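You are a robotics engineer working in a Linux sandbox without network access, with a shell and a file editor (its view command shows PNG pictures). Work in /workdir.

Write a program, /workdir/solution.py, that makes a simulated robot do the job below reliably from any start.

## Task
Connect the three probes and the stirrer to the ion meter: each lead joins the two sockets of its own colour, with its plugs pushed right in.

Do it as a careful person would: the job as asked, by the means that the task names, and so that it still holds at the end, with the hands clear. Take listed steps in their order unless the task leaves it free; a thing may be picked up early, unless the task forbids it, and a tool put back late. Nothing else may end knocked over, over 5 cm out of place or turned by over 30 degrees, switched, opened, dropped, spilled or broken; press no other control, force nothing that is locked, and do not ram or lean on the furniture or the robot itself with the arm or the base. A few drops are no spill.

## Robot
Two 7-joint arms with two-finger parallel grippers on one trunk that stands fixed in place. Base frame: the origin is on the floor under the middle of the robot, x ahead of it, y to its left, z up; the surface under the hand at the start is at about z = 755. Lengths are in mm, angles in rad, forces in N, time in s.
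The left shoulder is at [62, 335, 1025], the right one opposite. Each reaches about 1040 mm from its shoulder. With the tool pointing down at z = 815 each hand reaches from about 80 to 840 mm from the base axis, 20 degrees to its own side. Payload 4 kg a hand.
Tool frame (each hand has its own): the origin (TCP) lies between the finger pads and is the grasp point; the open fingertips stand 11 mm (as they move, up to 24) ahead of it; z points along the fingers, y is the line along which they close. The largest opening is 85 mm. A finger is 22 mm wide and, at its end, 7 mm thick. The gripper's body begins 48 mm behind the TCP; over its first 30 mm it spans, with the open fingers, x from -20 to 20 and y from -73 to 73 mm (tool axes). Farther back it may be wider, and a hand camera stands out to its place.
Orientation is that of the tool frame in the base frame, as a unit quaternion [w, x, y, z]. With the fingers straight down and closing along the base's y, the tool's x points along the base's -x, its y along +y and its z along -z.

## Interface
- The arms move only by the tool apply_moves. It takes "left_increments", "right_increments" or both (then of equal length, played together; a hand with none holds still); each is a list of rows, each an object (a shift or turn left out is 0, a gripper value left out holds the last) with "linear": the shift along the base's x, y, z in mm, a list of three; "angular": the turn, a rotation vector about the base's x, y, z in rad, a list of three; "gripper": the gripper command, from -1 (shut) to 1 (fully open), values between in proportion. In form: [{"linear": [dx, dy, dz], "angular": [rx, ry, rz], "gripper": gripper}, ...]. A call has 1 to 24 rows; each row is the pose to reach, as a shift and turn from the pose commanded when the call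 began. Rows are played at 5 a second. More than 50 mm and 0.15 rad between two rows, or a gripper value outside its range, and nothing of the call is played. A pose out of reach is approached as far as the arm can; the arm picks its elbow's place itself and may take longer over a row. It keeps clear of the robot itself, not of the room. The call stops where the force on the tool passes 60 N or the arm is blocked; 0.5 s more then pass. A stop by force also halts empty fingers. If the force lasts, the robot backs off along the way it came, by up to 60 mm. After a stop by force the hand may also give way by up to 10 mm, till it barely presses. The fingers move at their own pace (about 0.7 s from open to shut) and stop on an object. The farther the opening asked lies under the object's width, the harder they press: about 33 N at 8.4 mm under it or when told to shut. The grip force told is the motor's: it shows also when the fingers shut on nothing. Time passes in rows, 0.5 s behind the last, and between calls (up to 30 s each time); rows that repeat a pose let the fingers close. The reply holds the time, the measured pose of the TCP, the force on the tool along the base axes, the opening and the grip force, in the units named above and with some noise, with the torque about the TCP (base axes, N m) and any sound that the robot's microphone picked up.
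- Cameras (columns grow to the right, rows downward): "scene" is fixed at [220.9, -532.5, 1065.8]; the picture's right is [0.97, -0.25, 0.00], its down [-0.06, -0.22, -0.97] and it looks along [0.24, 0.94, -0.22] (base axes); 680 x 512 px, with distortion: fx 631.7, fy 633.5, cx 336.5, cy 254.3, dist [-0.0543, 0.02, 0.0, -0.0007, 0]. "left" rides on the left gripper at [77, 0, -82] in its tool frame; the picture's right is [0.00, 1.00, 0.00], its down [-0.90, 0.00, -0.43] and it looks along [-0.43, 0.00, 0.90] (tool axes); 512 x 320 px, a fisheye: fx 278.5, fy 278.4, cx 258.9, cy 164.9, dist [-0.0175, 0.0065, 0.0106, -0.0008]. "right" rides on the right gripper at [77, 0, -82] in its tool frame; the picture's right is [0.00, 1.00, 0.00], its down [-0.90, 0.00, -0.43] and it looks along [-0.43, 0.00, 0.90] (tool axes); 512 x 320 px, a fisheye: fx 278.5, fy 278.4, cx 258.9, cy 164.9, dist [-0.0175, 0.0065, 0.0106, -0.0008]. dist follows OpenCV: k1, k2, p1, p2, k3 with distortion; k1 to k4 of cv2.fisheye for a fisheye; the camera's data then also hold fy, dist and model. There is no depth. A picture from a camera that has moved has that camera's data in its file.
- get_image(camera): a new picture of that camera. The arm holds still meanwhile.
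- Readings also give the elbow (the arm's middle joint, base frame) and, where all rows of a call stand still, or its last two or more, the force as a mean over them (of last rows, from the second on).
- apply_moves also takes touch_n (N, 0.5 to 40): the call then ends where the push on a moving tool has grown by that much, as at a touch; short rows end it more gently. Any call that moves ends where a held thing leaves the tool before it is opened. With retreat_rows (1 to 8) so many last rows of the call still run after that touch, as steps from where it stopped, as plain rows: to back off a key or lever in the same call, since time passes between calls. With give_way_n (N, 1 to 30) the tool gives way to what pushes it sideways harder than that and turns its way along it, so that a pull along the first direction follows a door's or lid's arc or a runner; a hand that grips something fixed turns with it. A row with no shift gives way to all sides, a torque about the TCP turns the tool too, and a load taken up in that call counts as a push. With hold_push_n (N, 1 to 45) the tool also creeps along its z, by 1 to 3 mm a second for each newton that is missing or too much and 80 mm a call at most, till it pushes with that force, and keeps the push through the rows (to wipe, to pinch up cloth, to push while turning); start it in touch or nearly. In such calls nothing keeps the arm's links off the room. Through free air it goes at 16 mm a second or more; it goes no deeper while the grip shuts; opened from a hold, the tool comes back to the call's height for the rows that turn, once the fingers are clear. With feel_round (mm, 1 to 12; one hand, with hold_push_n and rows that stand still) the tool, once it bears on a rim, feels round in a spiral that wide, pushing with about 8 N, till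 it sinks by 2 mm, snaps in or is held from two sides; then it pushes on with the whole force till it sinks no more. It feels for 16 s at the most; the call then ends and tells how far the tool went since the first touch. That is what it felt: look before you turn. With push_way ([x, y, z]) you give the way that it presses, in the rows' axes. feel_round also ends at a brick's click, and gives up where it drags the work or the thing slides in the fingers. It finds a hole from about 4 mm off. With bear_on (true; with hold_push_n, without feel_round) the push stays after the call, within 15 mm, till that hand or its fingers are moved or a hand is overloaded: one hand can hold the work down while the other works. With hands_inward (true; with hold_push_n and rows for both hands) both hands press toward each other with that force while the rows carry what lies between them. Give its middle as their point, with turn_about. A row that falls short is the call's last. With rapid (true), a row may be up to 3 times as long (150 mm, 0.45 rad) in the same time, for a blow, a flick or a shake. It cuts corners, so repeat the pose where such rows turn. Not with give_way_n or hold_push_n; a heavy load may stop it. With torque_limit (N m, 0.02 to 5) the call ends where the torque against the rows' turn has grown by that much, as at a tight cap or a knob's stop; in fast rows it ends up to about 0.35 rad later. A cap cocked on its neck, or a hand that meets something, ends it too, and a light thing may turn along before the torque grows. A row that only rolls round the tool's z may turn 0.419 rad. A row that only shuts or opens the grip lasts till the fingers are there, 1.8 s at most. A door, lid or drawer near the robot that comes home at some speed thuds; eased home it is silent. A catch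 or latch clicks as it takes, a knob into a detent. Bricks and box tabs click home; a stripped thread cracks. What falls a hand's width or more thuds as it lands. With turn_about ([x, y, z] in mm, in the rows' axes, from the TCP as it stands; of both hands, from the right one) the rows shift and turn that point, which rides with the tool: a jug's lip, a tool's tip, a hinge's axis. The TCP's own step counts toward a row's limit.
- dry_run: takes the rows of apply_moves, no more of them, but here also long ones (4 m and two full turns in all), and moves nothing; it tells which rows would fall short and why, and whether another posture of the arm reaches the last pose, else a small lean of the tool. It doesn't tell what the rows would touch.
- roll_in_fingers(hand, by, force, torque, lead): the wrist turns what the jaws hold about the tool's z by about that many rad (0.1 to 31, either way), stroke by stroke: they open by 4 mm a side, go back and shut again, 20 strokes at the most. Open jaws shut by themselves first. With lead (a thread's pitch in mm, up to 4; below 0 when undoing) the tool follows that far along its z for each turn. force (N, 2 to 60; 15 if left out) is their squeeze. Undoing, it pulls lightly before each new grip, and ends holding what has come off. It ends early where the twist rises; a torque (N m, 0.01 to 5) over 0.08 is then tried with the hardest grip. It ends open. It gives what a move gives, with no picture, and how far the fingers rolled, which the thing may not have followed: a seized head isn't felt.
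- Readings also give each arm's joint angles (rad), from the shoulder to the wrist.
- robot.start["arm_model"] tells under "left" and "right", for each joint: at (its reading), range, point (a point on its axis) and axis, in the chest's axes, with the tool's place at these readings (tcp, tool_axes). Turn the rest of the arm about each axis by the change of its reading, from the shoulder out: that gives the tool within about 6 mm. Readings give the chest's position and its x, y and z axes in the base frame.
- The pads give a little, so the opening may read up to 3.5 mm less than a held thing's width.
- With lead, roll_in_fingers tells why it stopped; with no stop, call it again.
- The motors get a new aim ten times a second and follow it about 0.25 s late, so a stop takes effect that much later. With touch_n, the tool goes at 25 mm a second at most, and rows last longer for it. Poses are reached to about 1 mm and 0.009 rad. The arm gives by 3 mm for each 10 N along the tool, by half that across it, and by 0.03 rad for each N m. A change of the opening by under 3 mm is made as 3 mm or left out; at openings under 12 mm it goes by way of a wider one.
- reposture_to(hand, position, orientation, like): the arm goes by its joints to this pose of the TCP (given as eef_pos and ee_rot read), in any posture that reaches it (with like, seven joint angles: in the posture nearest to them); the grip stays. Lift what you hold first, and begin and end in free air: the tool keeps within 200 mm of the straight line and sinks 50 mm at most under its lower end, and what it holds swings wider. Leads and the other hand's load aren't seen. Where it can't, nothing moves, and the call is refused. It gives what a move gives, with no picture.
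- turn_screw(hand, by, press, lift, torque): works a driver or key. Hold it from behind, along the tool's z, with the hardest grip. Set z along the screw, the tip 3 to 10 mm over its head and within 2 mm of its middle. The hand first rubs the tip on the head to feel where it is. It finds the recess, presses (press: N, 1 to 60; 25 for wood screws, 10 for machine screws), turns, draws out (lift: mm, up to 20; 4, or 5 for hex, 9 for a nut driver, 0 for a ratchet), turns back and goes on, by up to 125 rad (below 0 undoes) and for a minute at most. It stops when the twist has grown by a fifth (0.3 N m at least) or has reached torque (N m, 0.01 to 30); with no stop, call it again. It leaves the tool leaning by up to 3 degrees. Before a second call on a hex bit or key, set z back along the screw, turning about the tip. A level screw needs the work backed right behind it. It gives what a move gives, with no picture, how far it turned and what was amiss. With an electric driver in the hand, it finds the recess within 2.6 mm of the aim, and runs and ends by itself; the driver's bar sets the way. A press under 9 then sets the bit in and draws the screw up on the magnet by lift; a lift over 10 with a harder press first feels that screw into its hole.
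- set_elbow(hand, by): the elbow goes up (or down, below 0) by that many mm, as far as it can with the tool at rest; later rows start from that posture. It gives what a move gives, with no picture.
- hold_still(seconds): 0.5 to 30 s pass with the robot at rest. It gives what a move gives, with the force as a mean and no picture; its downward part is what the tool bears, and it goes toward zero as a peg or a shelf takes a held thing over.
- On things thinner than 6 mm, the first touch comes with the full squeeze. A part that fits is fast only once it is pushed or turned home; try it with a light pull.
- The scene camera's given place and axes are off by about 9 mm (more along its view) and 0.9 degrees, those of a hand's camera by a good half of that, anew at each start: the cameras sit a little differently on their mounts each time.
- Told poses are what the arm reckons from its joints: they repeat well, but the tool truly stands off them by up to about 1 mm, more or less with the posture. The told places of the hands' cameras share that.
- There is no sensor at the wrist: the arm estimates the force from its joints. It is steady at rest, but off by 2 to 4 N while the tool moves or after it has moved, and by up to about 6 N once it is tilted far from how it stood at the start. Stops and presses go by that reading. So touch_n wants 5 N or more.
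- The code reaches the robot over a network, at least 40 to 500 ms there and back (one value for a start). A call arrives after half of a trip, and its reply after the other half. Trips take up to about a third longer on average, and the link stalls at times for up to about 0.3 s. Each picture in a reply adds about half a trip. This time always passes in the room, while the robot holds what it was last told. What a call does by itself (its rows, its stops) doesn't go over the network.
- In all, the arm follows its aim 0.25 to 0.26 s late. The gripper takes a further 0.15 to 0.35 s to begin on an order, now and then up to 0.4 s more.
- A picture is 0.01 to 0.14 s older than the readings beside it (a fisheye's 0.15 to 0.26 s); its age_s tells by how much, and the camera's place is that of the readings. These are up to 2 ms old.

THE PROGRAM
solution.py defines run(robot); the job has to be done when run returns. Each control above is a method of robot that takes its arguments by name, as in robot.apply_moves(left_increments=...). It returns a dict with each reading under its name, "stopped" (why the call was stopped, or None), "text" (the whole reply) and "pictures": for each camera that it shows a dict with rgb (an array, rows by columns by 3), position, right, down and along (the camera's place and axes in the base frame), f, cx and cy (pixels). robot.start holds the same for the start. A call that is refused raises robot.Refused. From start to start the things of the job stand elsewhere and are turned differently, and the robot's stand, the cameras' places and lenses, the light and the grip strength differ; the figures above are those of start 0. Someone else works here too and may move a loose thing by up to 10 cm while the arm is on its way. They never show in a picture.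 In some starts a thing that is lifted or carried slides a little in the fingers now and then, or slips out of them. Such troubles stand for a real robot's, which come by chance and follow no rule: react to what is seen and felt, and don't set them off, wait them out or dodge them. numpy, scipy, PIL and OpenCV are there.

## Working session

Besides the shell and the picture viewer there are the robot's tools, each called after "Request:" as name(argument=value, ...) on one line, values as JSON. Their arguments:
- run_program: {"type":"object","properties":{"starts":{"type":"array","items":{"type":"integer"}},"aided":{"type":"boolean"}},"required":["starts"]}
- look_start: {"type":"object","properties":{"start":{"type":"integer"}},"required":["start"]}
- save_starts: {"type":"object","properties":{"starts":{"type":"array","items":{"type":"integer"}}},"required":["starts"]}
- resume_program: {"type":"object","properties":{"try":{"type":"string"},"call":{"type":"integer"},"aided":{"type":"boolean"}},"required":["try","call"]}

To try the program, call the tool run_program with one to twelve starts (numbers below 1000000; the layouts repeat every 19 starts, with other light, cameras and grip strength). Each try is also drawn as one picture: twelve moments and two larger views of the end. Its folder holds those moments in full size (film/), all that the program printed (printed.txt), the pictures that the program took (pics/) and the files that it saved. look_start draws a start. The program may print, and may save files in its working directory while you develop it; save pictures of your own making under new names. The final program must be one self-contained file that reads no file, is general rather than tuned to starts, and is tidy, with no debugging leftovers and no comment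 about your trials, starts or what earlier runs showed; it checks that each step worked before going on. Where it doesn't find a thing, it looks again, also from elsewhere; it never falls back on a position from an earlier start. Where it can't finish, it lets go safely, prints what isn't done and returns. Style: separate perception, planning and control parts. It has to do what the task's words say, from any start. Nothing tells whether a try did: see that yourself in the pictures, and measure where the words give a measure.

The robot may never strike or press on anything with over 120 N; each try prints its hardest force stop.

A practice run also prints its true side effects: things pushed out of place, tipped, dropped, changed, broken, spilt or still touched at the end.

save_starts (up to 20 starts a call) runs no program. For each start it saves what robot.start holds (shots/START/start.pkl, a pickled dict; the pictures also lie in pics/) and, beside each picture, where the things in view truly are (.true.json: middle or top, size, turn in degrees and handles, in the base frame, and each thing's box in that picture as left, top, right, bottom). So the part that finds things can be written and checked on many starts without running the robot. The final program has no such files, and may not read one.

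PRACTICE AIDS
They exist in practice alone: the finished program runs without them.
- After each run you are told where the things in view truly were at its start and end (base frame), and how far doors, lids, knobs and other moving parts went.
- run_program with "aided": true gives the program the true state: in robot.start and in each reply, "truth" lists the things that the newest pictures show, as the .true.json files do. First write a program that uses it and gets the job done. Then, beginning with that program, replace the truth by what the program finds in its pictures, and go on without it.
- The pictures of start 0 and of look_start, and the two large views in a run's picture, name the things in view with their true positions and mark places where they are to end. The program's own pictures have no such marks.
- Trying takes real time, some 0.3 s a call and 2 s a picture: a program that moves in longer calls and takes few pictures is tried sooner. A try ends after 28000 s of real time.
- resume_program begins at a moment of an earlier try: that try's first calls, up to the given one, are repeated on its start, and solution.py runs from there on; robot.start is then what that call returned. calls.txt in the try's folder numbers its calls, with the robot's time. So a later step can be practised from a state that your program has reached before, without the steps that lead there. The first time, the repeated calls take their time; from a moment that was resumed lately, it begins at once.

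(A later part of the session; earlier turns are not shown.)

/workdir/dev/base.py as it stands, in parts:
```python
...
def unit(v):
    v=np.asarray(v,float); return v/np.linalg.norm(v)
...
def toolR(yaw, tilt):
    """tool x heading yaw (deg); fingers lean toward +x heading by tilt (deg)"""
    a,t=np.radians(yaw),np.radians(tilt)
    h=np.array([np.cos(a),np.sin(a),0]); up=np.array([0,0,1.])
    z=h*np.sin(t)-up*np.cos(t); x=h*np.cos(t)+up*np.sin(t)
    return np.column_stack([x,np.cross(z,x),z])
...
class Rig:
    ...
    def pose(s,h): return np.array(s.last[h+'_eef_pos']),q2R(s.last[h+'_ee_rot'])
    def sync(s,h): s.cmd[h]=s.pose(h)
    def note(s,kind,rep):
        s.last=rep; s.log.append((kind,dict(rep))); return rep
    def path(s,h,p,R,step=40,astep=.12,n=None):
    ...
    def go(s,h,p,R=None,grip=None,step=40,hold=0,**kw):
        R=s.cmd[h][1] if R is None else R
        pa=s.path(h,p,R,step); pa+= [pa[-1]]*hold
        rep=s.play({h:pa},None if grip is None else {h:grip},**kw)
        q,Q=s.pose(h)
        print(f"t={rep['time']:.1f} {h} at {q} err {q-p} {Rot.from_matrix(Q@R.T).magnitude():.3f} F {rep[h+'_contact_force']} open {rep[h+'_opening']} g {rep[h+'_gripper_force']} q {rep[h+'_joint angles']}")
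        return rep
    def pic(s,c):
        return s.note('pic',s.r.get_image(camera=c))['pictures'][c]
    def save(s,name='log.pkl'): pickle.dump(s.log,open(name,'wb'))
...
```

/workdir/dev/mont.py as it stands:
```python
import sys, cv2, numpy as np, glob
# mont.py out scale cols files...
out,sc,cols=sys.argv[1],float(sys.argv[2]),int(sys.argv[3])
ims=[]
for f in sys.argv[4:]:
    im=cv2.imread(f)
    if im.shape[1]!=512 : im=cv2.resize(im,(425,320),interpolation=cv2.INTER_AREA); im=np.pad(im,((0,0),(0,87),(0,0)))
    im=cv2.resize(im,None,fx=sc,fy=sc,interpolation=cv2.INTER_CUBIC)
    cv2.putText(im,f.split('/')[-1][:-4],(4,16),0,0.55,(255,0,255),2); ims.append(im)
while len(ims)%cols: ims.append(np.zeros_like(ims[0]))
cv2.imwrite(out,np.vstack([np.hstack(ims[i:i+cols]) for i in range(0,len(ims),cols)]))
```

Request:
run_program(starts=[0], aided=true)

```text
start 0: the program ran to its end; ended at 50 s after 40 calls; force stops 0; side effects: none; picture: runs/004_start0/film.png
truly, at the start (base frame, mm): yellow lead middle [411.0, 228.0, 758.0]; yellow lead plug middle [406.0, -14.0, 761.0], turned -1.0 degrees; yellow lead plug middle [421.0, 470.0, 761.0], turned -2.0 degrees; blue lead middle [462.0, 272.0, 758.0]; blue lead plug middle [455.0, 30.0, 761.0], turned -2.0 degrees; blue lead plug middle [473.0, 513.0, 761.0], turned -2.0 degrees; red lead middle [526.0, 190.0, 759.0]; red lead plug middle [527.0, -49.0, 761.0], turned 2.0 degrees; red lead plug middle [533.0, 428.0, 761.0], turned -9.0 degrees; green lead middle [506.0, 245.0, 758.0]; green lead plug middle [510.0, 6.0, 761.0], turned 10.0 degrees; green lead plug middle [520.0, 486.0, 761.0], turned -2.0 degrees; autosampler drawer middle [653.0, -152.0, 959.0], slid to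 0.0 (shut 0.0, open 150.0); liquid chromatograph pump key middle [576.0, -120.0, 838.0], slid to -0.0 (shut 0.0, open 3.0); liquid chromatograph power switch middle [575.0, -60.0, 809.0], turned to 24.0 degrees (shut 0.0, open 24.0); liquid chromatograph prime key middle [576.0, -170.0, 838.0], slid to -0.0 (shut 0.0, open 3.0)
truly, at the end (base frame, mm): yellow lead middle [416.0, 112.0, 763.0]; yellow lead plug middle [404.0, -48.0, 761.0], turned 45.0 degrees; yellow lead plug middle [607.0, 142.0, 788.0], turned 159.0 degrees; blue lead middle [462.0, 272.0, 758.0]; blue lead plug middle [455.0, 30.0, 761.0], turned -2.0 degrees; blue lead plug middle [473.0, 513.0, 761.0], turned -2.0 degrees; red lead middle [526.0, 190.0, 759.0]; red lead plug middle [527.0, -49.0, 761.0], turned 2.0 degrees; red lead plug middle [533.0, 428.0, 761.0], turned -9.0 degrees; green lead middle [506.0, 245.0, 758.0]; green lead plug middle [510.0, 6.0, 761.0], turned 10.0 degrees; green lead plug middle [520.0, 486.0, 761.0], turned -2.0 degrees; ion meter middle [712.0, 143.0, 794.0], turned -102.0 degrees; liquid chromatograph power switch middle [575.0, -60.0, 809.0], turned to 24.0 degrees (shut 0.0, open 24.0); liquid chromatograph pump key middle [576.0, -120.0, 838.0], slid to -0.0 (shut 0.0, open 3.0); probe stand middle [666.0, 397.0, 837.0], turned -83.0 degrees
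truly, parts that move: autosampler drawer slides from 0 (shut) to 150 (open) mm: 0 at the start, 0 to 0 on the way, 0 at the end; liquid chromatograph pump key slides from 0 (shut) to 3 (open) mm: -0 at the start, -0 to -0 on the way, -0 at the end; liquid chromatograph power switch turns from 0 (shut) to 24 (open) degrees: 24 at the start, 24 to 24 on the way, 24 at the end; liquid chromatograph prime key slides from 0 (shut) to 3 (open) mm: -0 at the start, -0 to -0 on the way, -0 at the end; column cabinet drawer slides from 0 (shut) to 360 (open) mm: 0 at the start, 0 to 0 on the way, 0 at the end
752, 2.183, -0.195, 0.311, -1.283]
t=21.5 left at [420.2 462.4 842.5] err [-0.54  0.06  0.6 ] 0.004 F [-0.5, 1.1, -0.7] open 12.0 g 32.9 q [0.625, 0.632, 0.899, 2.147, -0.117, 0.487, -1.286]
t=23.2 right at [399.8   0.2 999.8] err [-0.2  0.2 -0.2] 0.002 F [-0.6, -0.6, 2.3] open 85.2 g 0.1 q [0.792, 0.429, 0.038, 1.457, -0.017, 1.257, 2.389]
t=25.4 left at [449.3 300.  900. ] err [-0.7  0.   0. ] 0.005 F [-1.9, 1.2, -0.5] open 12.0 g 32.9 q [1.093, 0.398, 0.911, 2.19, 0.148, 0.475, -1.166]
t=28.4 left at [543.5 155.8 839.2] err [-0.43 -0.72 -0.2 ] 0.003 F [-0.4, 0.6, -2.7] open 12.0 g 32.7 q [0.443, 0.539, 0.077, 2.039, 0.237, 0.136, -0.401]
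t=30.2 left at [588.3 146.5 809.1] err [-0.56 -0.13 -0.3 ] 0.003 F [-1.5, 2.1, -1.4] open 12.0 g 33.2 q [0.398, 0.668, 0.047, 1.904, 0.237, 0.143, -0.377]
t=32.4 left at [591.3 145.8 808.9] err [-0.49 -0.19 -0.5 ] 0.004 F [-1.6, 1.5, -0.2] open 12.0 g 32.6 q [0.396, 0.672, 0.044, 1.895, 0.237, 0.15, -0.375]
t=33.7 left at [593.1 145.3 808.9] err [-0.64 -0.26 -0.5 ] 0.004 F [-0.1, 0.1, -1.9] open 12.0 g 32.6 q [0.393, 0.675, 0.042, 1.888, 0.237, 0.154, -0.374]
t=35.1 left at [593.7 144.3 809.8] err [-2.   -0.83  0.4 ] 0.009 F [-4.8, 2.6, 0.5] open 12.0 g 33.1 q [0.384, 0.675, 0.031, 1.883, 0.237, 0.161, -0.368]
t=36.5 left at [595.4 145.  809.5] err [-2.25  0.3   0.1 ] 0.005 F [-4.1, 1.4, -0.8] open 12.0 g 33.0 q [0.384, 0.677, 0.031, 1.876, 0.237, 0.166, -0.368]
t=38.3 left at [595.9 144.9 809.6] err [-3.7   0.63  0.2 ] 0.010 F [-6.8, 1.9, 1.0] open 12.0 g 32.7 q [0.382, 0.679, 0.03, 1.871, 0.236, 0.173, -0.367]
t=39.7 left at [596.5 144.8 809.7] err [-5.06  0.96  0.3 ] 0.011 F [-10.7, 2.7, 1.1] open 12.0 g 33.1 q [0.379, 0.681, 0.026, 1.866, 0.236, 0.178, -0.367]
t=41.1 left at [597.4 144.4 809.5] err [-6.11  0.99  0.1 ] 0.014 F [-12.2, 3.5, 2.9] open 12.0 g 32.8 q [0.374, 0.682, 0.021, 1.862, 0.236, 0.182, -0.363]
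t=42.5 left at [597.9 144.3 809.4] err [-7.56  1.32 -0.  ] 0.017 F [-13.8, 4.2, 3.1] open 12.0 g 32.0 q [0.372, 0.684, 0.017, 1.855, 0.236, 0.188, -0.361]
t=43.9 left at [598.2 144.5 809. ] err [-9.22  1.95 -0.4 ] 0.019 F [-15.9, 4.7, 6.3] open 12.0 g 32.8 q [0.368, 0.686, 0.014, 1.85, 0.236, 0.197, -0.36]
t=47.7 left at [598.3 144.5 809. ] err [-9.12  1.95 -0.4 ] 0.019 F [0.2, 1.6, -0.3] open 26.0 g 0.1 q [0.368, 0.684, 0.014, 1.852, 0.234, 0.195, -0.358]
t=49.2 left at [597.4 143.3 859.7] err [-0.02  0.75  0.3 ] 0.006 F [-1.6, 1.9, -3.4] open 26.0 g 0.1 q [0.363, 0.583, -0.003, 1.836, 0.22, 0.298, -0.351]
```

```bash
cd /workdir; head -c 2600 runs/004_start0/printed.txt | cut -c1-170; python3 dev/mont.py v/a.png 1.2 3 $(ls runs/004_start0/pics/*.png | tail -n +4)
```

```text
t=3.9 left at [449.8 599.7 799.7] err [-0.2 -0.3 -0.3] 0.005 F [-0.7, 1.4, 2.8] open 12.8 g 0.0 q [-0.415, 0.705, 0.293, 1.744, -0.279, 0.735, -0.719]
  stopped: stopped in row 1 (left hand): the force on the tool changed by as much as was asked; the commanded pose now lies on the row's line, as far along as the tool go
t=6.0 left at [450.2 600.3 779.2] err [0.2 0.3 9.2] 0.005 F [-0.7, -0.6, 1.7] open 12.4 g 0.0 q [-0.424, 0.744, 0.281, 1.752, -0.295, 0.688, -0.705]
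time: 7.2
left_eef_pos: [450.3, 600.2, 779.2]
left_ee_rot: [-0.002, 0.708, 0.706, 0.0]
left_contact_force: [-0.5, -0.5, 1.1]
left_mean force: [-0.52, -0.5, 1.18]
left_wrist_torque: [0.06, 0.03, -0.15]
left_opening: 12.8
left_gripper_force: 0.0
left_joint angles: [-0.424, 0.744, 0.281, 1.754, -0.295, 0.688, -0.707]
left_elbow: [319.0, 453.0, 1333.0]
right_eef_pos: [375.9, 16.2, 1107.7]
right_ee_rot: [0.0, 0.0, 1.0, 0.0]
right_contact_force: [1.0, 0.5, 1.1]
right_mean force: [1.03, 0.47, 1.14]
right_wrist_torque: [-0.03, 0.22, 0.0]
right_opening: 85.2
right_gripper_force: 0.0
right_joint angles: [0.866, 0.375, 0.059, 1.194, -0.021, 1.574, 2.33]
right_elbow: [164.1, -216.0, 1416.0]
chest position: [0.2, 0.1, 1025.0]
chest axes: [[1.0, 0.0, 0.0], [0.0, 1.0, 0.0], [0.0, 0.0, 1.0]]
t=8.8 left at [450.  600.  800.2] err [0.  0.  0.2] 0.008 F [-1.2, 0.4, 0.2] open 12.8 g 0.0 q [0.112, 0.752, 0.679, 1.986, -0.131, 0.351, -1.075]
  stopped: stopped in row 1 (left hand): the force on the tool changed by as much as was asked; the commanded pose now lies on the row's line, as far along as the tool go
t=10.8 left at [450.1 600.  781.8] err [ 0.1  0.  11.8] 0.005 F [-2.8, 0.3, 0.8] open 12.8 g 0.0 q [0.096, 0.792, 0.654, 1.991, -0.148, 0.309, -1.075]
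[450.1, 600.1, 781.9] [-3.0, 0.7, 0.1]
t=13.5 left at [449.3 599.7 819.5] err [-0.7 -0.3 -0.5] 0.003 F [-1.4, 0.6, 1.8] open 25.6 g 0.0 q [0.138, 0.714, 0.714, 1.976, -0.117, 0.405, -1.068]
t=15.3 left at [419.5 462.2 811.7] err [-1.24 -0.14 -0.2 ] 0.004 F [-0.5, 0.0, 0.9] open 25.6 g 0.0 q [0.571, 0.696, 0.824, 2.173, -0.154, 0.393, -1.288]
t=17.1 left at [419.5 462.5 781.8] err [-1.24  0.16 -0.1 ] 0.004 F [-2.7, 0.0, -0.4] open 25.6 g 0.1 q [0.518, 0.763, 0.752, 2.183, -0.195, 0.309, -1.283]
t=19.6 left at [419.7 462.4 782. ] err [-1.04  0.06  0.1 ] 0.004 F [-2.6, -0.1, -0.1] open 12.0 g 32.4 q [0.518, 0.763, 0.752, 2.183, -0.195, 0.311, -1.283]
t=21.5 left at [420.2 462.4 842.5] err [-0.54  0.06  0.6 ] 0.004 F [-0.5, 1.1, -0.7] open 12.0 g 32.9 q [0.625, 0.632, 0.899, 2.147, -0.117, 0.487, -1.286]
t=23.2 right at [399.8   0.2 999.8] err [-0.2  0.2 -0.2] 0.
```

View /workdir/v/a.png

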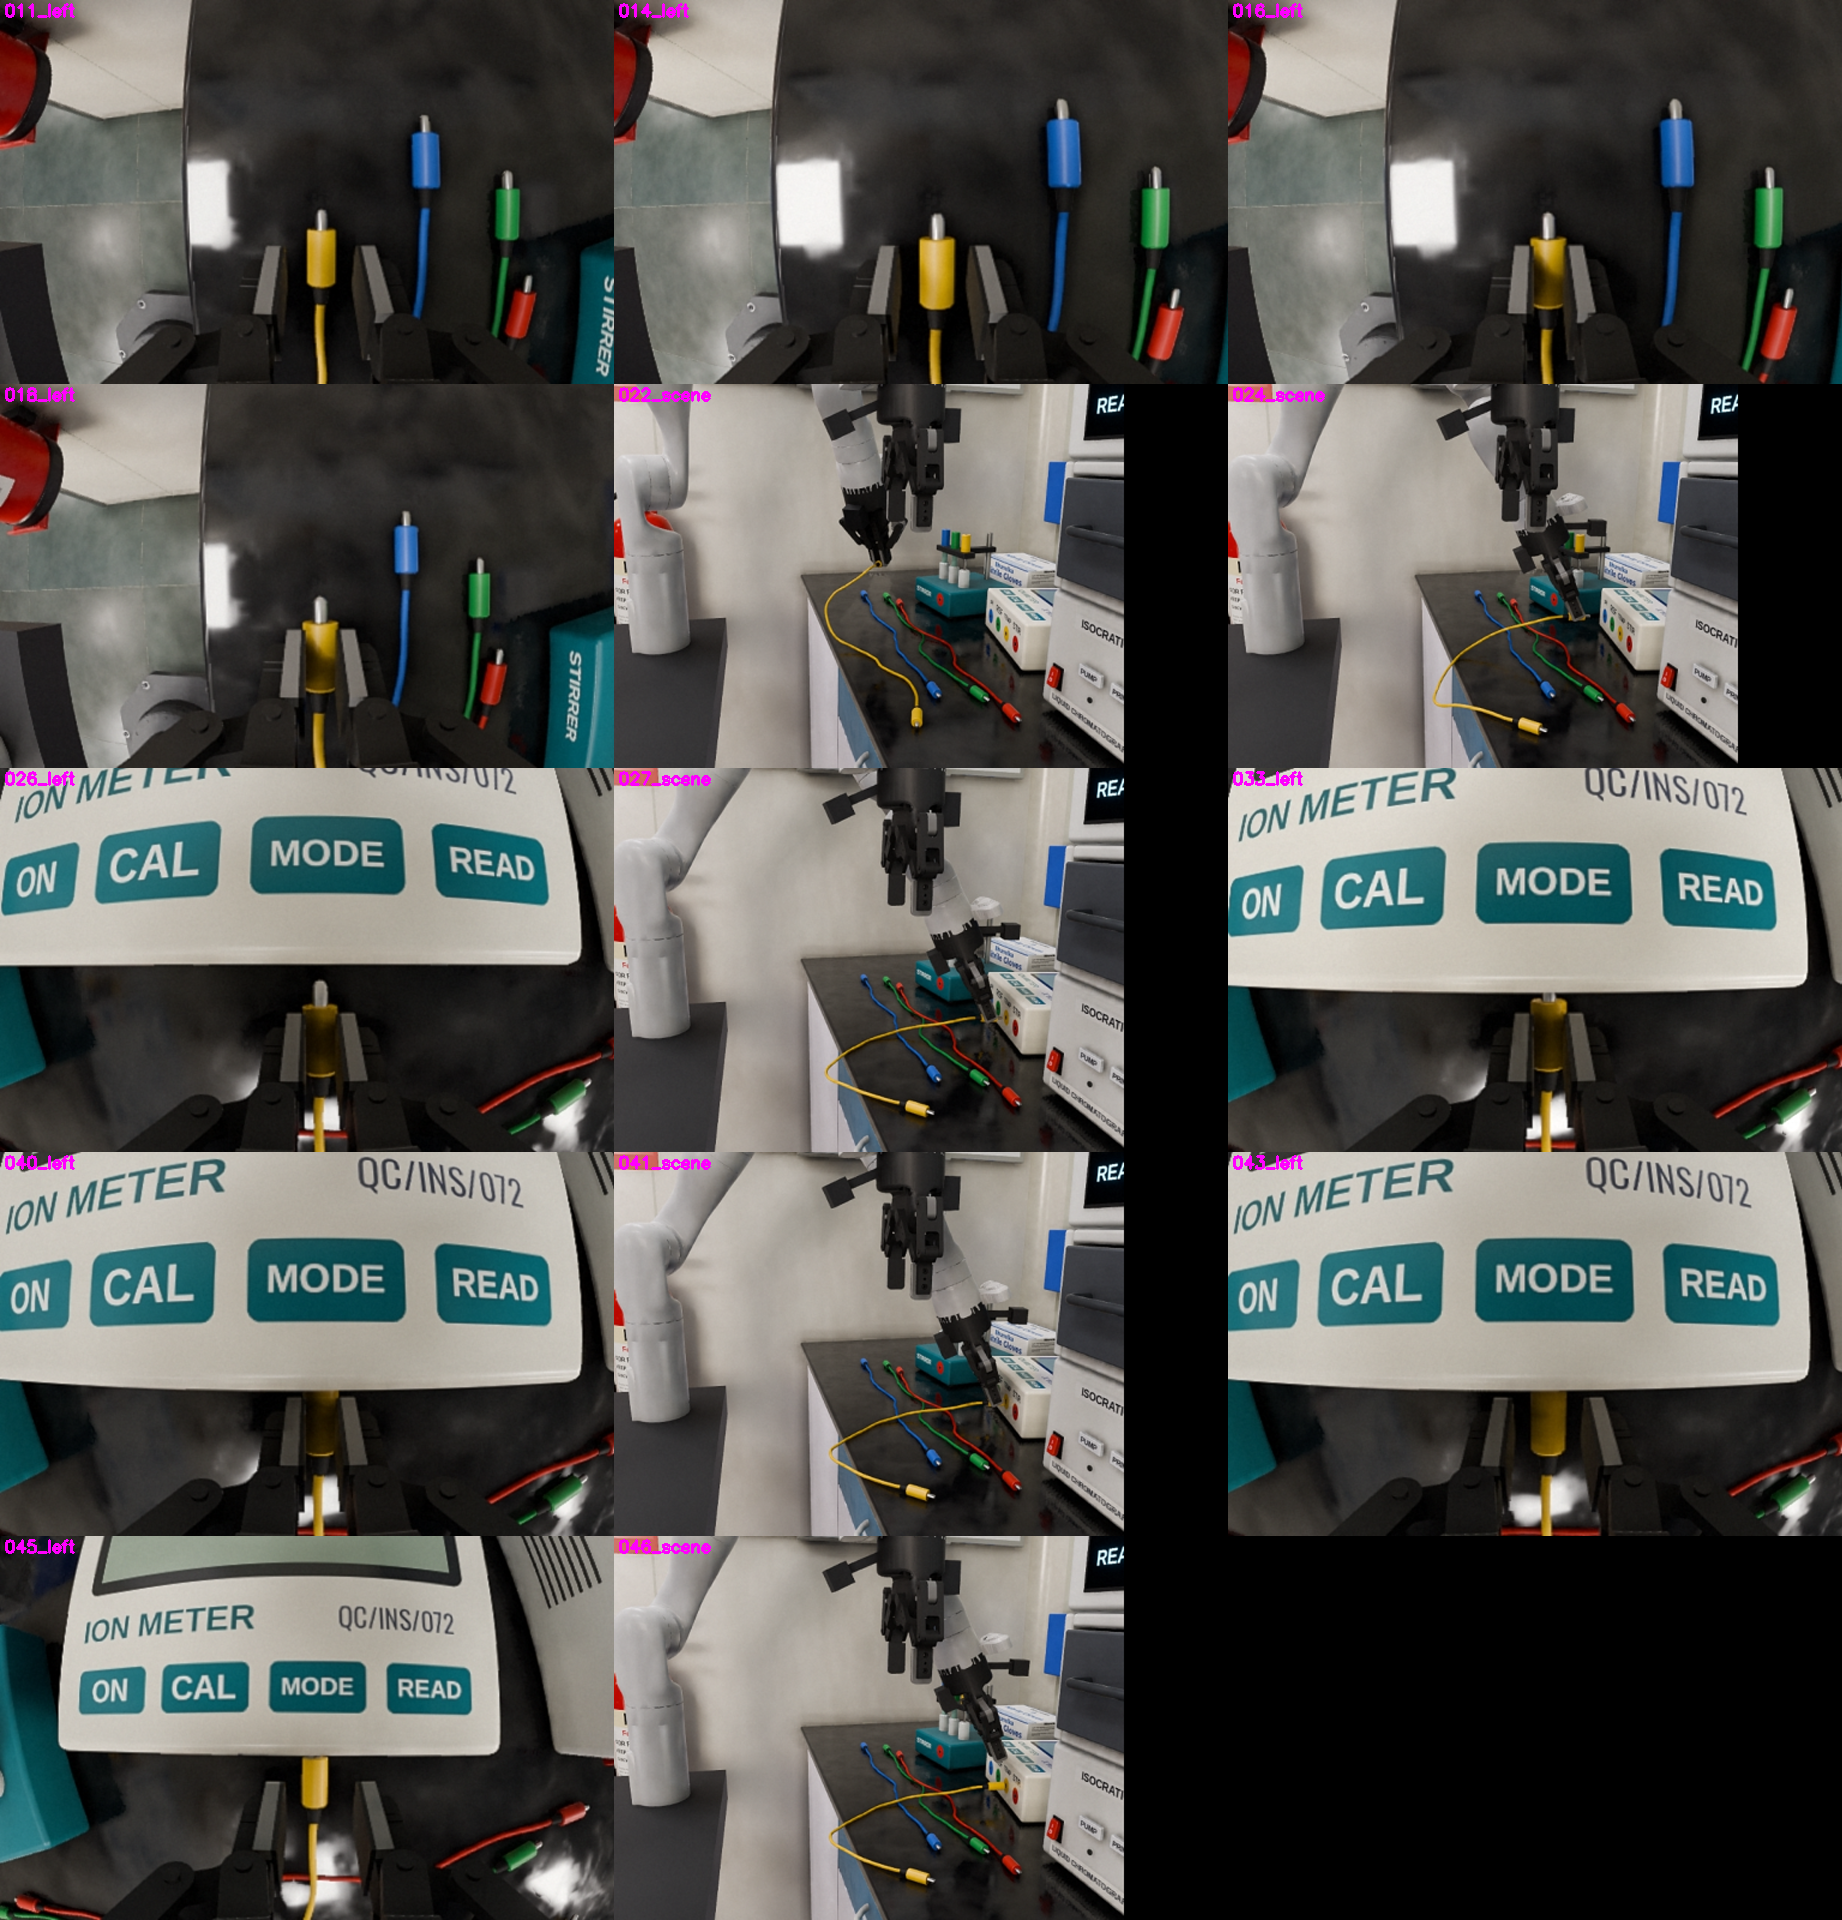

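```bash
cd /workdir/dev; sed -n 28,40p ../runs/004_start0/calls.txt; cat > e3.py <<'EOF'
def run(robot):
    g=Rig(robot); print(robot.start.keys())
    g.last=robot.hold_still(seconds=.5); g.sync('left')
    n=unit([45,-9.9,0]); 
    p0,R=g.pose('left'); 
    for d in range(2,30,2):
        r=g.note('m',robot.apply_moves(left_increments=[{'linear':(n*2).tolist()}]*3))
        p,R=g.pose('left'); F=np.array(r['left_contact_force'])
        print(d,'x %.2f'%((p-p0)@n),p-p0,F,'%.1f'%(F@n),r['left_wrist_torque'],r['left_opening'],r['stopped'],[l for l in r['text'].split('\n') if 'sound' in l or 'hear' in l],[t['centre'] for t in r['truth'] if t['name']=='ion meter' or ('yellow lead p' in t['name'] and t['centre'][2]>770)])
        if d%8==0: g.pic('left')
        if r['stopped'] or F@n<-42: break
    g.pic('left'); g.sync('left')
    robot.apply_moves(left_increments=[{'gripper':-.4}]*4)
    robot.apply_moves(left_increments=[{'linear':[-20,0,40]}]*2)
    g.pic('left'); g.pic('scene')
EOF
cat base.py e3.py > ../solution.py
```

```text
28 36.8 s get_image
29 38.3 s apply_moves
30 39.7 s apply_moves
31 41.1 s apply_moves
32 42.5 s apply_moves
33 43.9 s apply_moves
34 44.1 s get_image
35 44.5 s get_image
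36 47.7 s apply_moves
37 47.9 s get_image
38 49.2 s apply_moves
39 49.5 s get_image
40 49.9 s get_image
```

Request:
resume_program(try="004_start0", call=33, aided=true)

```text
start 0: the program crashed; ended at 66 s after 19 calls; force stops 0; side effects: im yellow lead b is still touched; picture: runs/005_start0/film.png
truly, at the start (base frame, mm): yellow lead middle [411.0, 228.0, 758.0]; yellow lead plug middle [406.0, -14.0, 761.0], turned -1.0 degrees; yellow lead plug middle [421.0, 470.0, 761.0], turned -2.0 degrees; blue lead middle [462.0, 272.0, 758.0]; blue lead plug middle [455.0, 30.0, 761.0], turned -2.0 degrees; blue lead plug middle [473.0, 513.0, 761.0], turned -2.0 degrees; red lead middle [526.0, 190.0, 759.0]; red lead plug middle [527.0, -49.0, 761.0], turned 2.0 degrees; red lead plug middle [533.0, 428.0, 761.0], turned -9.0 degrees; green lead middle [506.0, 245.0, 758.0]; green lead plug middle [510.0, 6.0, 761.0], turned 10.0 degrees; green lead plug middle [520.0, 486.0, 761.0], turned -2.0 degrees; autosampler drawer middle [653.0, -152.0, 959.0], slid to 0.0 (shut 0.0, open 150.0); liquid chromatograph pump key middle [576.0, -120.0, 838.0], slid to -0.0 (shut 0.0, open 3.0); liquid chromatograph power switch middle [575.0, -60.0, 809.0], turned to 24.0 degrees (shut 0.0, open 24.0); liquid chromatograph prime key middle [576.0, -170.0, 838.0], slid to -0.0 (shut 0.0, open 3.0)
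truly, at the end (base frame, mm): yellow lead middle [416.0, 112.0, 762.0]; yellow lead plug middle [404.0, -48.0, 761.0], turned 45.0 degrees; yellow lead plug middle [608.0, 143.0, 786.0], turned 167.0 degrees; blue lead middle [462.0, 272.0, 758.0]; blue lead plug middle [455.0, 30.0, 761.0], turned -2.0 degrees; blue lead plug middle [473.0, 513.0, 761.0], turned -2.0 degrees; red lead middle [526.0, 190.0, 759.0]; red lead plug middle [527.0, -49.0, 761.0], turned 2.0 degrees; red lead plug middle [533.0, 428.0, 761.0], turned -9.0 degrees; green lead middle [506.0, 245.0, 758.0]; green lead plug middle [510.0, 6.0, 761.0], turned 10.0 degrees; green lead plug middle [520.0, 486.0, 761.0], turned -2.0 degrees; ion meter middle [712.0, 143.0, 794.0], turned -102.0 degrees; liquid chromatograph power switch middle [575.0, -60.0, 809.0], turned to 24.0 degrees (shut 0.0, open 24.0); column cabinet drawer middle [522.0, -2.0, 636.0], slid to 0.0 (shut 0.0, open 360.0); probe stand middle [666.0, 397.0, 837.0], turned -83.0 degrees
truly, parts that move: autosampler drawer slides from 0 (shut) to 150 (open) mm: 0 at the start, 0 to 0 on the way, 0 at the end; liquid chromatograph pump key slides from 0 (shut) to 3 (open) mm: -0 at the start, -0 to -0 on the way, -0 at the end; liquid chromatograph power switch turns from 0 (shut) to 24 (open) degrees: 24 at the start, 24 to 24 on the way, 24 at the end; liquid chromatograph prime key slides from 0 (shut) to 3 (open) mm: -0 at the start, -0 to -0 on the way, -0 at the end; column cabinet drawer slides from 0 (shut) to 360 (open) mm: 0 at the start, 0 to 0 on the way, 0 at the end
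 -20.1 [-0.27, 0.04, -0.29] 12.0 None [] [[607.0, 142.0, 788.0], [712.0, 143.0, 794.0]]
4 x 0.37 [ 0.4  0.1 -0.3] [-22.8   8.    6.8] -24.0 [-0.44, 0.05, -0.38] 12.0 None [] [[607.0, 142.0, 788.0], [712.0, 143.0, 794.0]]
6 x 0.68 [ 0.7  0.  -0.7] [-24.9   8.5   6.8] -26.1 [-0.45, 0.2, -0.32] 12.0 None [] [[607.0, 142.0, 787.0], [712.0, 143.0, 794.0]]
8 x 1.38 [ 1.3 -0.5 -1.3] [-27.9   8.3   8.6] -29.0 [-0.34, 0.26, -0.27] 12.0 None [] [[607.0, 142.0, 787.0], [712.0, 143.0, 794.0]]
10 x 1.47 [ 1.4 -0.5 -1.4] [-29.6   8.7   8.3] -30.8 [-0.35, 0.26, -0.26] 12.0 None [] [[607.0, 142.0, 787.0], [712.0, 143.0, 794.0]]
12 x 1.79 [ 1.7 -0.6 -1.5] [-30.7   8.1   9. ] -31.7 [-0.3, 0.24, -0.25] 12.0 None [] [[607.0, 142.0, 787.0], [712.0, 143.0, 794.0]]
14 x 1.77 [ 1.7 -0.5 -1.8] [-32.2   7.2  10.2] -33.0 [-0.27, 0.11, -0.23] 12.0 None [] [[607.0, 142.0, 787.0], [712.0, 143.0, 794.0]]
16 x 2.06 [ 2.  -0.5 -2. ] [-33.1   5.6  11.5] -33.5 [-0.24, 0.15, -0.19] 12.0 None [] [[607.0, 142.0, 787.0], [712.0, 143.0, 794.0]]
18 x 2.26 [ 2.2 -0.5 -2.1] [-34.3   4.7  14.1] -34.5 [-0.23, 0.15, -0.14] 12.0 None [] [[608.0, 143.0, 787.0], [712.0, 143.0, 794.0]]
20 x 2.67 [ 2.6 -0.6 -2.1] [-35.8   5.1  15.7] -36.1 [-0.33, 0.06, -0.17] 12.0 None [] [[608.0, 143.0, 787.0], [712.0, 143.0, 794.0]]
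22 x 3.08 [ 3.  -0.7 -2.4] [-36.2   4.7  14.1] -36.4 [-0.32, 0.03, -0.25] 12.0 None [] [[608.0, 143.0, 787.0], [712.0, 143.0, 794.0]]
24 x 3.30 [ 3.2 -0.8 -2.6] [-35.8   4.5  14.8] -35.9 [-0.41, 0.08, -0.27] 12.0 None [] [[608.0, 143.0, 786.0], [712.0, 143.0, 794.0]]
26 x 3.61 [ 3.5 -0.9 -2.7] [-36.9   3.5  15.6] -36.8 [-0.38, 0.01, -0.23] 12.0 None [] [[608.0, 143.0, 786.0], [712.0, 143.0, 794.0]]
28 x 3.98 [ 3.9 -0.8 -2.5] [-37.4   2.5  17.3] -37.1 [-0.34, 0.08, -0.24] 12.0 None [] [[608.0, 143.0, 786.0], [712.0, 143.0, 794.0]]
Traceback (most recent call last):
  File "solution.py", line 71, in run
    g.pic('left'); g.sync('left')
                   ~~~~~~^^^^^^^^
  File "solution.py", line 22, in sync
    def sync(s,h): s.cmd[h]=s.pose(h)
                            ~~~~~~^^^
  File "solution.py", line 21, in pose
    def pose(s,h): return np.array(s.last[h+'_eef_pos']),q2R(s.last[h+'_ee_rot'])
                                   ~~~~~~^^^^^^^^^^^^^^
KeyError: 'left_eef_pos'
```

```bash
cd /workdir/dev; sed -i "s/s.last=rep; s.log.append/s.last=rep if 'time' in rep else s.last; s.log.append/" base.py; sed -n 20,27p ../runs/004_start0/calls.txt; cat > e3.py <<'EOF'
def show(r,h='left'):
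    print(r['time'],r[h+'_eef_pos'],r[h+'_ee_rot'],r[h+'_contact_force'],r[h+'_wrist_torque'],r[h+'_opening'],r['stopped'],[l for l in r['text'].split('\n') if not l.startswith(('left_','right_','chest','time','left joints','right joints'))],[(t['centre'],t['tilt']) for t in r['truth'] if t['name']=='ion meter' or ('lead p' in t['name'] and t['centre'][2]>770)])
def run(robot):
    g=Rig(robot); show(robot.start)
    n=unit([45,-9.9,0]); 
    r=g.note('m',robot.apply_moves(left_increments=[{}]*3,hold_push_n=12,feel_round=4,push_way=n.tolist())); show(r)
    r=g.note('m',robot.apply_moves(left_increments=[{}]*10,hold_push_n=20,push_way=n.tolist())); show(r)
    r=g.note('m',robot.apply_moves(left_increments=[{}]*10,hold_push_n=30,push_way=n.tolist())); show(r)
    r=g.note('m',robot.apply_moves(left_increments=[{'gripper':-.4}]*4)); show(r)
    g.sync('left'); p,R=g.pose('left')
    g.go('left',p+[-20,0,60])
    g.go('left',[560,260,900],toolR(90,0))
    g.go('left',[580,190,830],toolR(110,-35),grip=1,hold=1); g.pic('left'); show(g.last)
    g.save()
EOF
cat base.py e3.py > ../solution.py
```

```text
20 28.7 s get_image
21 30.2 s apply_moves
22 30.5 s get_image
23 30.9 s get_image
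24 32.4 s apply_moves
25 33.7 s apply_moves
26 35.1 s apply_moves
27 36.5 s apply_moves
```

Request:
resume_program(try="004_start0", call=24, aided=true)

```text
start 0: the program ran to its end; ended at 66 s after 8 calls; force stops 0; side effects: none; picture: runs/006_start0/film.png
truly, at the start (base frame, mm): yellow lead middle [411.0, 228.0, 758.0]; yellow lead plug middle [406.0, -14.0, 761.0], turned -1.0 degrees; yellow lead plug middle [421.0, 470.0, 761.0], turned -2.0 degrees; blue lead middle [462.0, 272.0, 758.0]; blue lead plug middle [455.0, 30.0, 761.0], turned -2.0 degrees; blue lead plug middle [473.0, 513.0, 761.0], turned -2.0 degrees; red lead middle [526.0, 190.0, 759.0]; red lead plug middle [527.0, -49.0, 761.0], turned 2.0 degrees; red lead plug middle [533.0, 428.0, 761.0], turned -9.0 degrees; green lead middle [506.0, 245.0, 758.0]; green lead plug middle [510.0, 6.0, 761.0], turned 10.0 degrees; green lead plug middle [520.0, 486.0, 761.0], turned -2.0 degrees; autosampler drawer middle [653.0, -152.0, 959.0], slid to 0.0 (shut 0.0, open 150.0); liquid chromatograph pump key middle [576.0, -120.0, 838.0], slid to -0.0 (shut 0.0, open 3.0); liquid chromatograph power switch middle [575.0, -60.0, 809.0], turned to 24.0 degrees (shut 0.0, open 24.0); liquid chromatograph prime key middle [576.0, -170.0, 838.0], slid to -0.0 (shut 0.0, open 3.0)
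truly, at the end (base frame, mm): yellow lead middle [427.0, 109.0, 764.0]; yellow lead plug middle [404.0, -48.0, 761.0], turned 45.0 degrees; yellow lead plug middle [624.0, 137.0, 789.0], turned 86.0 degrees; blue lead middle [462.0, 272.0, 758.0]; blue lead plug middle [455.0, 30.0, 761.0], turned -2.0 degrees; blue lead plug middle [473.0, 513.0, 761.0], turned -2.0 degrees; red lead middle [526.0, 190.0, 759.0]; red lead plug middle [527.0, -49.0, 761.0], turned 2.0 degrees; red lead plug middle [533.0, 428.0, 761.0], turned -9.0 degrees; green lead middle [506.0, 245.0, 758.0]; green lead plug middle [510.0, 6.0, 761.0], turned 10.0 degrees; green lead plug middle [520.0, 486.0, 761.0], turned -2.0 degrees; ion meter middle [725.0, 140.0, 794.0], turned -101.0 degrees; probe stand middle [666.0, 397.0, 837.0], turned -83.0 degrees; liquid chromatograph power switch middle [575.0, -60.0, 809.0], turned to 24.0 degrees (shut 0.0, open 24.0); liquid chromatograph pump key middle [576.0, -120.0, 838.0], slid to -0.0 (shut 0.0, open 3.0)
truly, parts that move: autosampler drawer slides from 0 (shut) to 150 (open) mm: 0 at the start, 0 to 0 on the way, 0 at the end; liquid chromatograph pump key slides from 0 (shut) to 3 (open) mm: -0 at the start, -0 to -0 on the way, -0 at the end; liquid chromatograph power switch turns from 0 (shut) to 24 (open) degrees: 24 at the start, 24 to 24 on the way, 24 at the end; liquid chromatograph prime key slides from 0 (shut) to 3 (open) mm: -0 at the start, -0 to -0 on the way, -0 at the end; column cabinet drawer slides from 0 (shut) to 360 (open) mm: 0 at the start, 0 to 0 on the way, 0 at the end
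32.4 [591.2, 145.8, 809.0] [0.024, 0.971, -0.107, 0.214] [-1.6, 1.5, -0.2] [-0.3, -0.04, -0.08] 12.0 None [] [([599.0, 144.0, 788.0], 90), ([712.0, 143.0, 794.0], 0)]
50.1 [601.6, 144.5, 811.2] [0.045, 0.976, -0.104, 0.184] [-8.6, 3.7, -4.4] [-0.18, -0.1, -0.05] 12.0 None ['the left tool went since the first touch: [4.0, 0.5, 1.5]'] [([607.0, 142.0, 790.0], 87), ([712.0, 143.0, 794.0], 0)]
52.9 [605.1, 143.5, 811.4] [0.044, 0.977, -0.104, 0.179] [-16.0, 7.3, -1.7] [-0.32, 0.24, -0.07] 12.0 None ['heard: snap'] [([611.0, 141.0, 790.0], 86), ([712.0, 143.0, 794.0], 0)]
55.7 [614.1, 140.0, 810.1] [0.043, 0.979, -0.101, 0.174] [-20.6, 1.7, -4.4] [-0.09, -0.09, -0.06] 12.0 None [] [([619.0, 138.0, 789.0], 89), ([720.0, 141.0, 795.0], 0)]
58.1 [618.1, 139.5, 809.8] [0.046, 0.977, -0.102, 0.181] [-2.4, 0.1, -1.6] [-0.01, -0.37, -0.06] 26.0 None [] [([624.0, 137.0, 789.0], 90), ([725.0, 140.0, 794.0], 0)]
t=59.2 left at [606.7 137.4 877. ] err [ 8.6 -2.1  7.2] 0.023 F [-0.7, 1.2, -1.4] open 26.0 g 0.0 q [0.244, 0.585, -0.133, 1.742, 0.175, 0.424, -0.278]
t=63.2 left at [569.  257.8 906.6] err [ 9.  -2.2  6.6] 0.023 F [-0.6, -0.4, -0.5] open 26.0 g 0.1 q [0.389, 0.627, 0.394, 1.482, -0.23, 1.086, -1.524]
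t=65.3 left at [589.5 188.1 836.4] err [ 9.5 -1.9  6.4] 0.024 F [0.5, 1.1, -2.3] open 85.2 g 0.0 q [-0.031, 0.719, 0.017, 1.756, -0.953, 0.721, -1.119]
65.3 [589.5, 188.1, 836.4] [0.237, 0.55, 0.784, -0.166] [0.5, 1.1, -2.3] [-0.37, 0.09, 0.01] 85.2 None [] [([624.0, 137.0, 789.0], 90), ([725.0, 140.0, 794.0], 0)]
```

```bash
cd /workdir/dev; cat > kin.py <<'EOF'
class Kin:
    def __init__(s,start,h):
        m=start['arm_model'][h]; A=np.array(start['chest axes']).T; c=np.array(start['chest position'])
        s.q0=np.array(m['at']); s.lim=np.array(m['range']); s.pt=np.array(m['point'])@A.T+c; s.ax=np.array(m['axis'])@A.T; s.ax/=np.linalg.norm(s.ax,axis=1)[:,None]
        s.tcp=A@m['tcp']+c; s.R=A@np.array(m['tool_axes']).T
    def fk(s,q):
        R=np.eye(3); t=np.zeros(3); P=[];W=[]
        for i in range(7):
            P.append(R@s.pt[i]+t); W.append(R@s.ax[i]); Q=cv2.Rodrigues(s.ax[i]*(q[i]-s.q0[i]))[0]
            t=t+R@(s.pt[i]-Q@s.pt[i]); R=R@Q
        p=R@s.tcp+t; P=np.array(P);W=np.array(W)
        return p,R@s.R,np.vstack([np.cross(W,p-P).T,W.T]),P
EOF
cat > e4.py <<'EOF'
def held(t,h=5.5,back=21.5):
    t=np.radians(t); f=np.array([np.cos(t),0,np.sin(t)]); u=np.array([np.sin(t),0,-np.cos(t)])
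    return np.array([-11,0,24.])+f*back+u*h, f
def show(r,h='right'):
    print(r['time'],r[h+'_eef_pos'],r[h+'_ee_rot'],r[h+'_contact_force'],r[h+'_wrist_torque'],r[h+'_opening'],r['stopped'],[l for l in r['text'].split('\n') if not l.startswith(('left_','right_','chest','time','left joints','right joints'))],[(t['centre'],t['tilt']) for t in r['truth'] if t['name']=='ion meter' or ('lead p' in t['name'] and t['centre'][2]>770)])
def run(robot):
    g=Rig(robot)
    g.go('left',[450,400,1050],toolR(180,0),grip=-1)
    g.go('right',[350,0,950],toolR(90,0),grip=-.4); g.go('right',[350,0,950],toolR(0,0)); g.pic('left')
    g.go('left',[450,250,950],toolR(90,-40),hold=1); g.pic('left')
    g.go('right',[350,0,950],toolR(-90,0),hold=1); g.pic('left')
    g.go('left',[450,400,1050],toolR(180,0))
    R=toolR(-91,25); o,a=held(25); F=np.array([405.8,-28,761.])
    p=F-R@o
    g.go('right',p+[0,0,30],R,hold=1); g.pic('right')
    g.go('right',p,R,hold=1,step=15)
    g.go('right',p,R,hold=4,grip=-1)
    g.go('right',p+[0,0,60],R,hold=1); g.pic('right')
    S=np.array([623.7,138.97,789]); n=unit([45,-9.9,0]); R=toolR(np.degrees(np.arctan2(n[1],n[0])),25)
    g.go('right',[500,60,860],toolR(-60,25)); g.pic('scene')
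    g.go('right',S-n*60-R@o+[0,0,20],R); g.pic('scene')
    g.go('right',S-n*13-R@o,R,hold=1); g.pic('right'); g.pic('scene')
    m=np.array([-n[1],n[0],0]); B=np.array([712,143,834])+n*55+m*85
    g.go('left',[600,250,1020],toolR(150,0))
    g.go('left',B+[0,0,50],toolR(150,0)); g.pic('left')
    g.go('left',B+[0,0,10],touch_n=6); show(g.last,'left')
    r=g.note('m',robot.apply_moves(left_increments=[{}]*8,hold_push_n=20,bear_on=True)); show(r,'left'); g.pic('scene')
    r=g.note('m',robot.hold_still(seconds=.5)); show(r)
    g.save()
EOF
cat base.py e4.py > ../solution.py
```

```text
(no output)
```

Request:
run_program(starts=[0], aided=true)

```text
start 0: the program ran to its end; ended at 48 s after 29 calls; force stops 0; side effects: im meter is still touched; im yellow lead a is still touched; picture: runs/007_start0/film.png
truly, at the start (base frame, mm): yellow lead middle [411.0, 228.0, 758.0]; yellow lead plug middle [406.0, -14.0, 761.0], turned -1.0 degrees; yellow lead plug middle [421.0, 470.0, 761.0], turned -2.0 degrees; blue lead middle [462.0, 272.0, 758.0]; blue lead plug middle [455.0, 30.0, 761.0], turned -2.0 degrees; blue lead plug middle [473.0, 513.0, 761.0], turned -2.0 degrees; red lead middle [526.0, 190.0, 759.0]; red lead plug middle [527.0, -49.0, 761.0], turned 2.0 degrees; red lead plug middle [533.0, 428.0, 761.0], turned -9.0 degrees; green lead middle [506.0, 245.0, 758.0]; green lead plug middle [510.0, 6.0, 761.0], turned 10.0 degrees; green lead plug middle [520.0, 486.0, 761.0], turned -2.0 degrees; autosampler drawer middle [653.0, -152.0, 959.0], slid to 0.0 (shut 0.0, open 150.0); liquid chromatograph pump key middle [576.0, -120.0, 838.0], slid to -0.0 (shut 0.0, open 3.0); liquid chromatograph power switch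 middle [575.0, -60.0, 809.0], turned to 24.0 degrees (shut 0.0, open 24.0); liquid chromatograph prime key middle [576.0, -170.0, 838.0], slid to -0.0 (shut 0.0, open 3.0)
truly, at the end (base frame, mm): yellow lead middle [434.0, 278.0, 763.0]; yellow lead plug middle [597.0, 145.0, 789.0], turned -133.0 degrees; yellow lead plug middle [424.0, 489.0, 761.0], turned -22.0 degrees; blue lead middle [462.0, 272.0, 758.0]; blue lead plug middle [455.0, 30.0, 761.0], turned -2.0 degrees; blue lead plug middle [473.0, 513.0, 761.0], turned -2.0 degrees; red lead middle [526.0, 190.0, 759.0]; red lead plug middle [527.0, -49.0, 761.0], turned 2.0 degrees; red lead plug middle [533.0, 428.0, 761.0], turned -9.0 degrees; green lead middle [506.0, 245.0, 758.0]; green lead plug middle [510.0, 6.0, 761.0], turned 10.0 degrees; green lead plug middle [520.0, 486.0, 761.0], turned -2.0 degrees; ion meter middle [712.0, 143.0, 794.0], turned -102.0 degrees; tissue box middle [920.0, 230.0, 791.0], turned -95.0 degrees; liquid chromatograph power switch middle [575.0, -60.0, 809.0], turned to 24.0 degrees (shut 0.0, open 24.0); probe stand middle [666.0, 397.0, 837.0], turned -83.0 degrees
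truly, parts that move: autosampler drawer slides from 0 (shut) to 150 (open) mm: 0 at the start, 0 to 0 on the way, 0 at the end; liquid chromatograph pump key slides from 0 (shut) to 3 (open) mm: -0 at the start, -0 to -0 on the way, -0 at the end; liquid chromatograph power switch turns from 0 (shut) to 24 (open) degrees: 24 at the start, 24 to 24 on the way, 24 at the end; liquid chromatograph prime key slides from 0 (shut) to 3 (open) mm: -0 at the start, -0 to -0 on the way, -0 at the end; column cabinet drawer slides from 0 (shut) to 360 (open) mm: 0 at the start, 0 to 0 on the way, 0 at the end
t=13.1 left at [449.8 250.7 949.9] err [-0.2  0.7 -0.1] 0.004 F [0.0, 1.7, -1.0] open 0.0 g 26.8 q [-0.056, 0.45, 0.333, 1.901, -0.827, 1.262, -0.747]
t=17.3 right at [349.9   0.  950. ] err [-0.1  0.   0. ] 0.003 F [1.5, 0.0, 0.8] open 25.6 g 0.1 q [1.576, 0.597, 1.145, 1.705, -0.574, 1.22, -1.861]
t=21.6 left at [ 450.   400.  1050.4] err [0.  0.  0.4] 0.003 F [-1.0, 0.9, -0.4] open 0.0 g 26.9 q [0.36, 0.246, 0.7, 1.611, -0.162, 1.346, -2.779]
t=23.6 right at [405.8  -6.8 811.6] err [-0.38 -0.47 -0.3 ] 0.004 F [-0.3, -0.2, 1.0] open 25.6 g 0.0 q [1.412, 1.103, 1.04, 1.381, -0.539, 1.358, -1.988]
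t=25.3 right at [406.   -6.2 781.8] err [-0.18  0.13 -0.1 ] 0.002 F [-0.2, -0.3, 1.1] open 25.6 g 0.1 q [1.401, 1.147, 1.012, 1.389, -0.567, 1.311, -1.993]
t=27.6 right at [406.   -6.1 782.1] err [-0.18  0.23  0.2 ] 0.002 F [-0.2, -0.3, 1.4] open 12.0 g 32.8 q [1.403, 1.147, 1.012, 1.389, -0.567, 1.309, -1.993]
t=29.0 right at [405.8  -6.3 842.4] err [-0.38  0.03  0.5 ] 0.002 F [0.2, -0.8, 0.2] open 12.0 g 32.9 q [1.412, 1.054, 1.051, 1.36, -0.499, 1.407, -1.995]
t=31.3 right at [500.2  59.9 860.1] err [ 0.2 -0.1  0.1] 0.003 F [1.3, -0.9, 0.1] open 12.0 g 32.6 q [1.312, 1.089, 0.972, 1.08, -0.403, 1.344, -1.618]
t=33.8 right at [544.4 156.9 830.4] err [0.47 0.38 0.5 ] 0.005 F [0.4, -0.1, 1.4] open 12.0 g 32.8 q [1.279, 1.059, 0.749, 1.112, -0.311, 0.92, -0.97]
t=35.8 right at [589.8 146.1 809.5] err [-0.04 -0.32 -0.4 ] 0.004 F [1.4, -0.7, 0.5] open 12.0 g 32.8 q [1.178, 1.122, 0.723, 1.018, -0.321, 0.918, -0.934]
t=38.7 left at [ 600.1  249.8 1019.5] err [ 0.1 -0.2 -0.5] 0.004 F [0.4, 1.4, 0.6] open 0.0 g 26.7 q [0.403, 0.613, 0.501, 1.138, -0.279, 1.452, -2.567]
t=40.9 left at [756.3 220.1 903.2] err [-27.68   5.9   19.2 ] 0.002 F [-0.3, 1.9, 0.8] open 0.0 g 26.4 q [0.208, 1.201, 0.447, 0.262, -0.415, 1.703, -2.712]
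  stopped: None
t=43.7 left at [756.4 219.8 863.5] err [-27.58   5.6   19.5 ] 0.004 F [0.2, 2.1, 0.8] open 0.0 g 26.5 q [0.236, 1.194, 0.443, 0.421, -0.408, 1.564, -2.677]
43.7 [756.4, 219.8, 863.5] [0.001, 0.259, 0.966, 0.002] [0.2, 2.1, 0.8] [-0.3, 0.15, 0.05] 0.0 None [] [([597.0, 145.0, 789.0], 90), ([712.0, 143.0, 794.0], 0)]
46.1 [757.0, 220.0, 857.9] [0.003, 0.259, 0.966, 0.003] [-3.9, 2.2, 19.9] [0.05, 0.35, 0.05] 0.0 None [] [([597.0, 145.0, 789.0], 90), ([712.0, 143.0, 794.0], 0)]
47.8 [589.3, 146.1, 810.1] [0.022, 0.97, -0.106, 0.216] [1.0, -0.7, 0.1] [0.1, 0.27, 0.15] 12.0 None [] [([597.0, 145.0, 789.0], 90), ([712.0, 143.0, 794.0], 0)]
```

```bash
cd /workdir; tail -5 runs/007_start0/calls.txt; python3 dev/mont.py v/a.png 1.2 3 $(ls runs/007_start0/pics/*.png | tail -n +4); python3 - <<'EOF'
import pickle
log=pickle.load(open('runs/007_start0/log.pkl','rb'))
for k,r in log[-6:]:
    print(k, r['stopped'], [l for l in r['text'].split('\n') if not l.startswith(('left_','right_','chest','time'))])
EOF
```

```text
25 41.2 s get_image
26 43.7 s apply_moves
27 46.1 s apply_moves
28 46.4 s get_image
29 47.8 s hold_still
move None ['left hand out of reach, approached as far as the arm can: row 6 (row 6: the arm would meet the other arm; short by 34.0 mm and 0.0 rad)', "left joints allow a turn about the tool's z of: [5.76, -0.349]"]
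pic None ['taken']
move None ["left joints allow a turn about the tool's z of: [5.934, 0.0]"]
m None ["left joints allow a turn about the tool's z of: [5.934, 0.0]"]
pic None ['taken']
m None []
```

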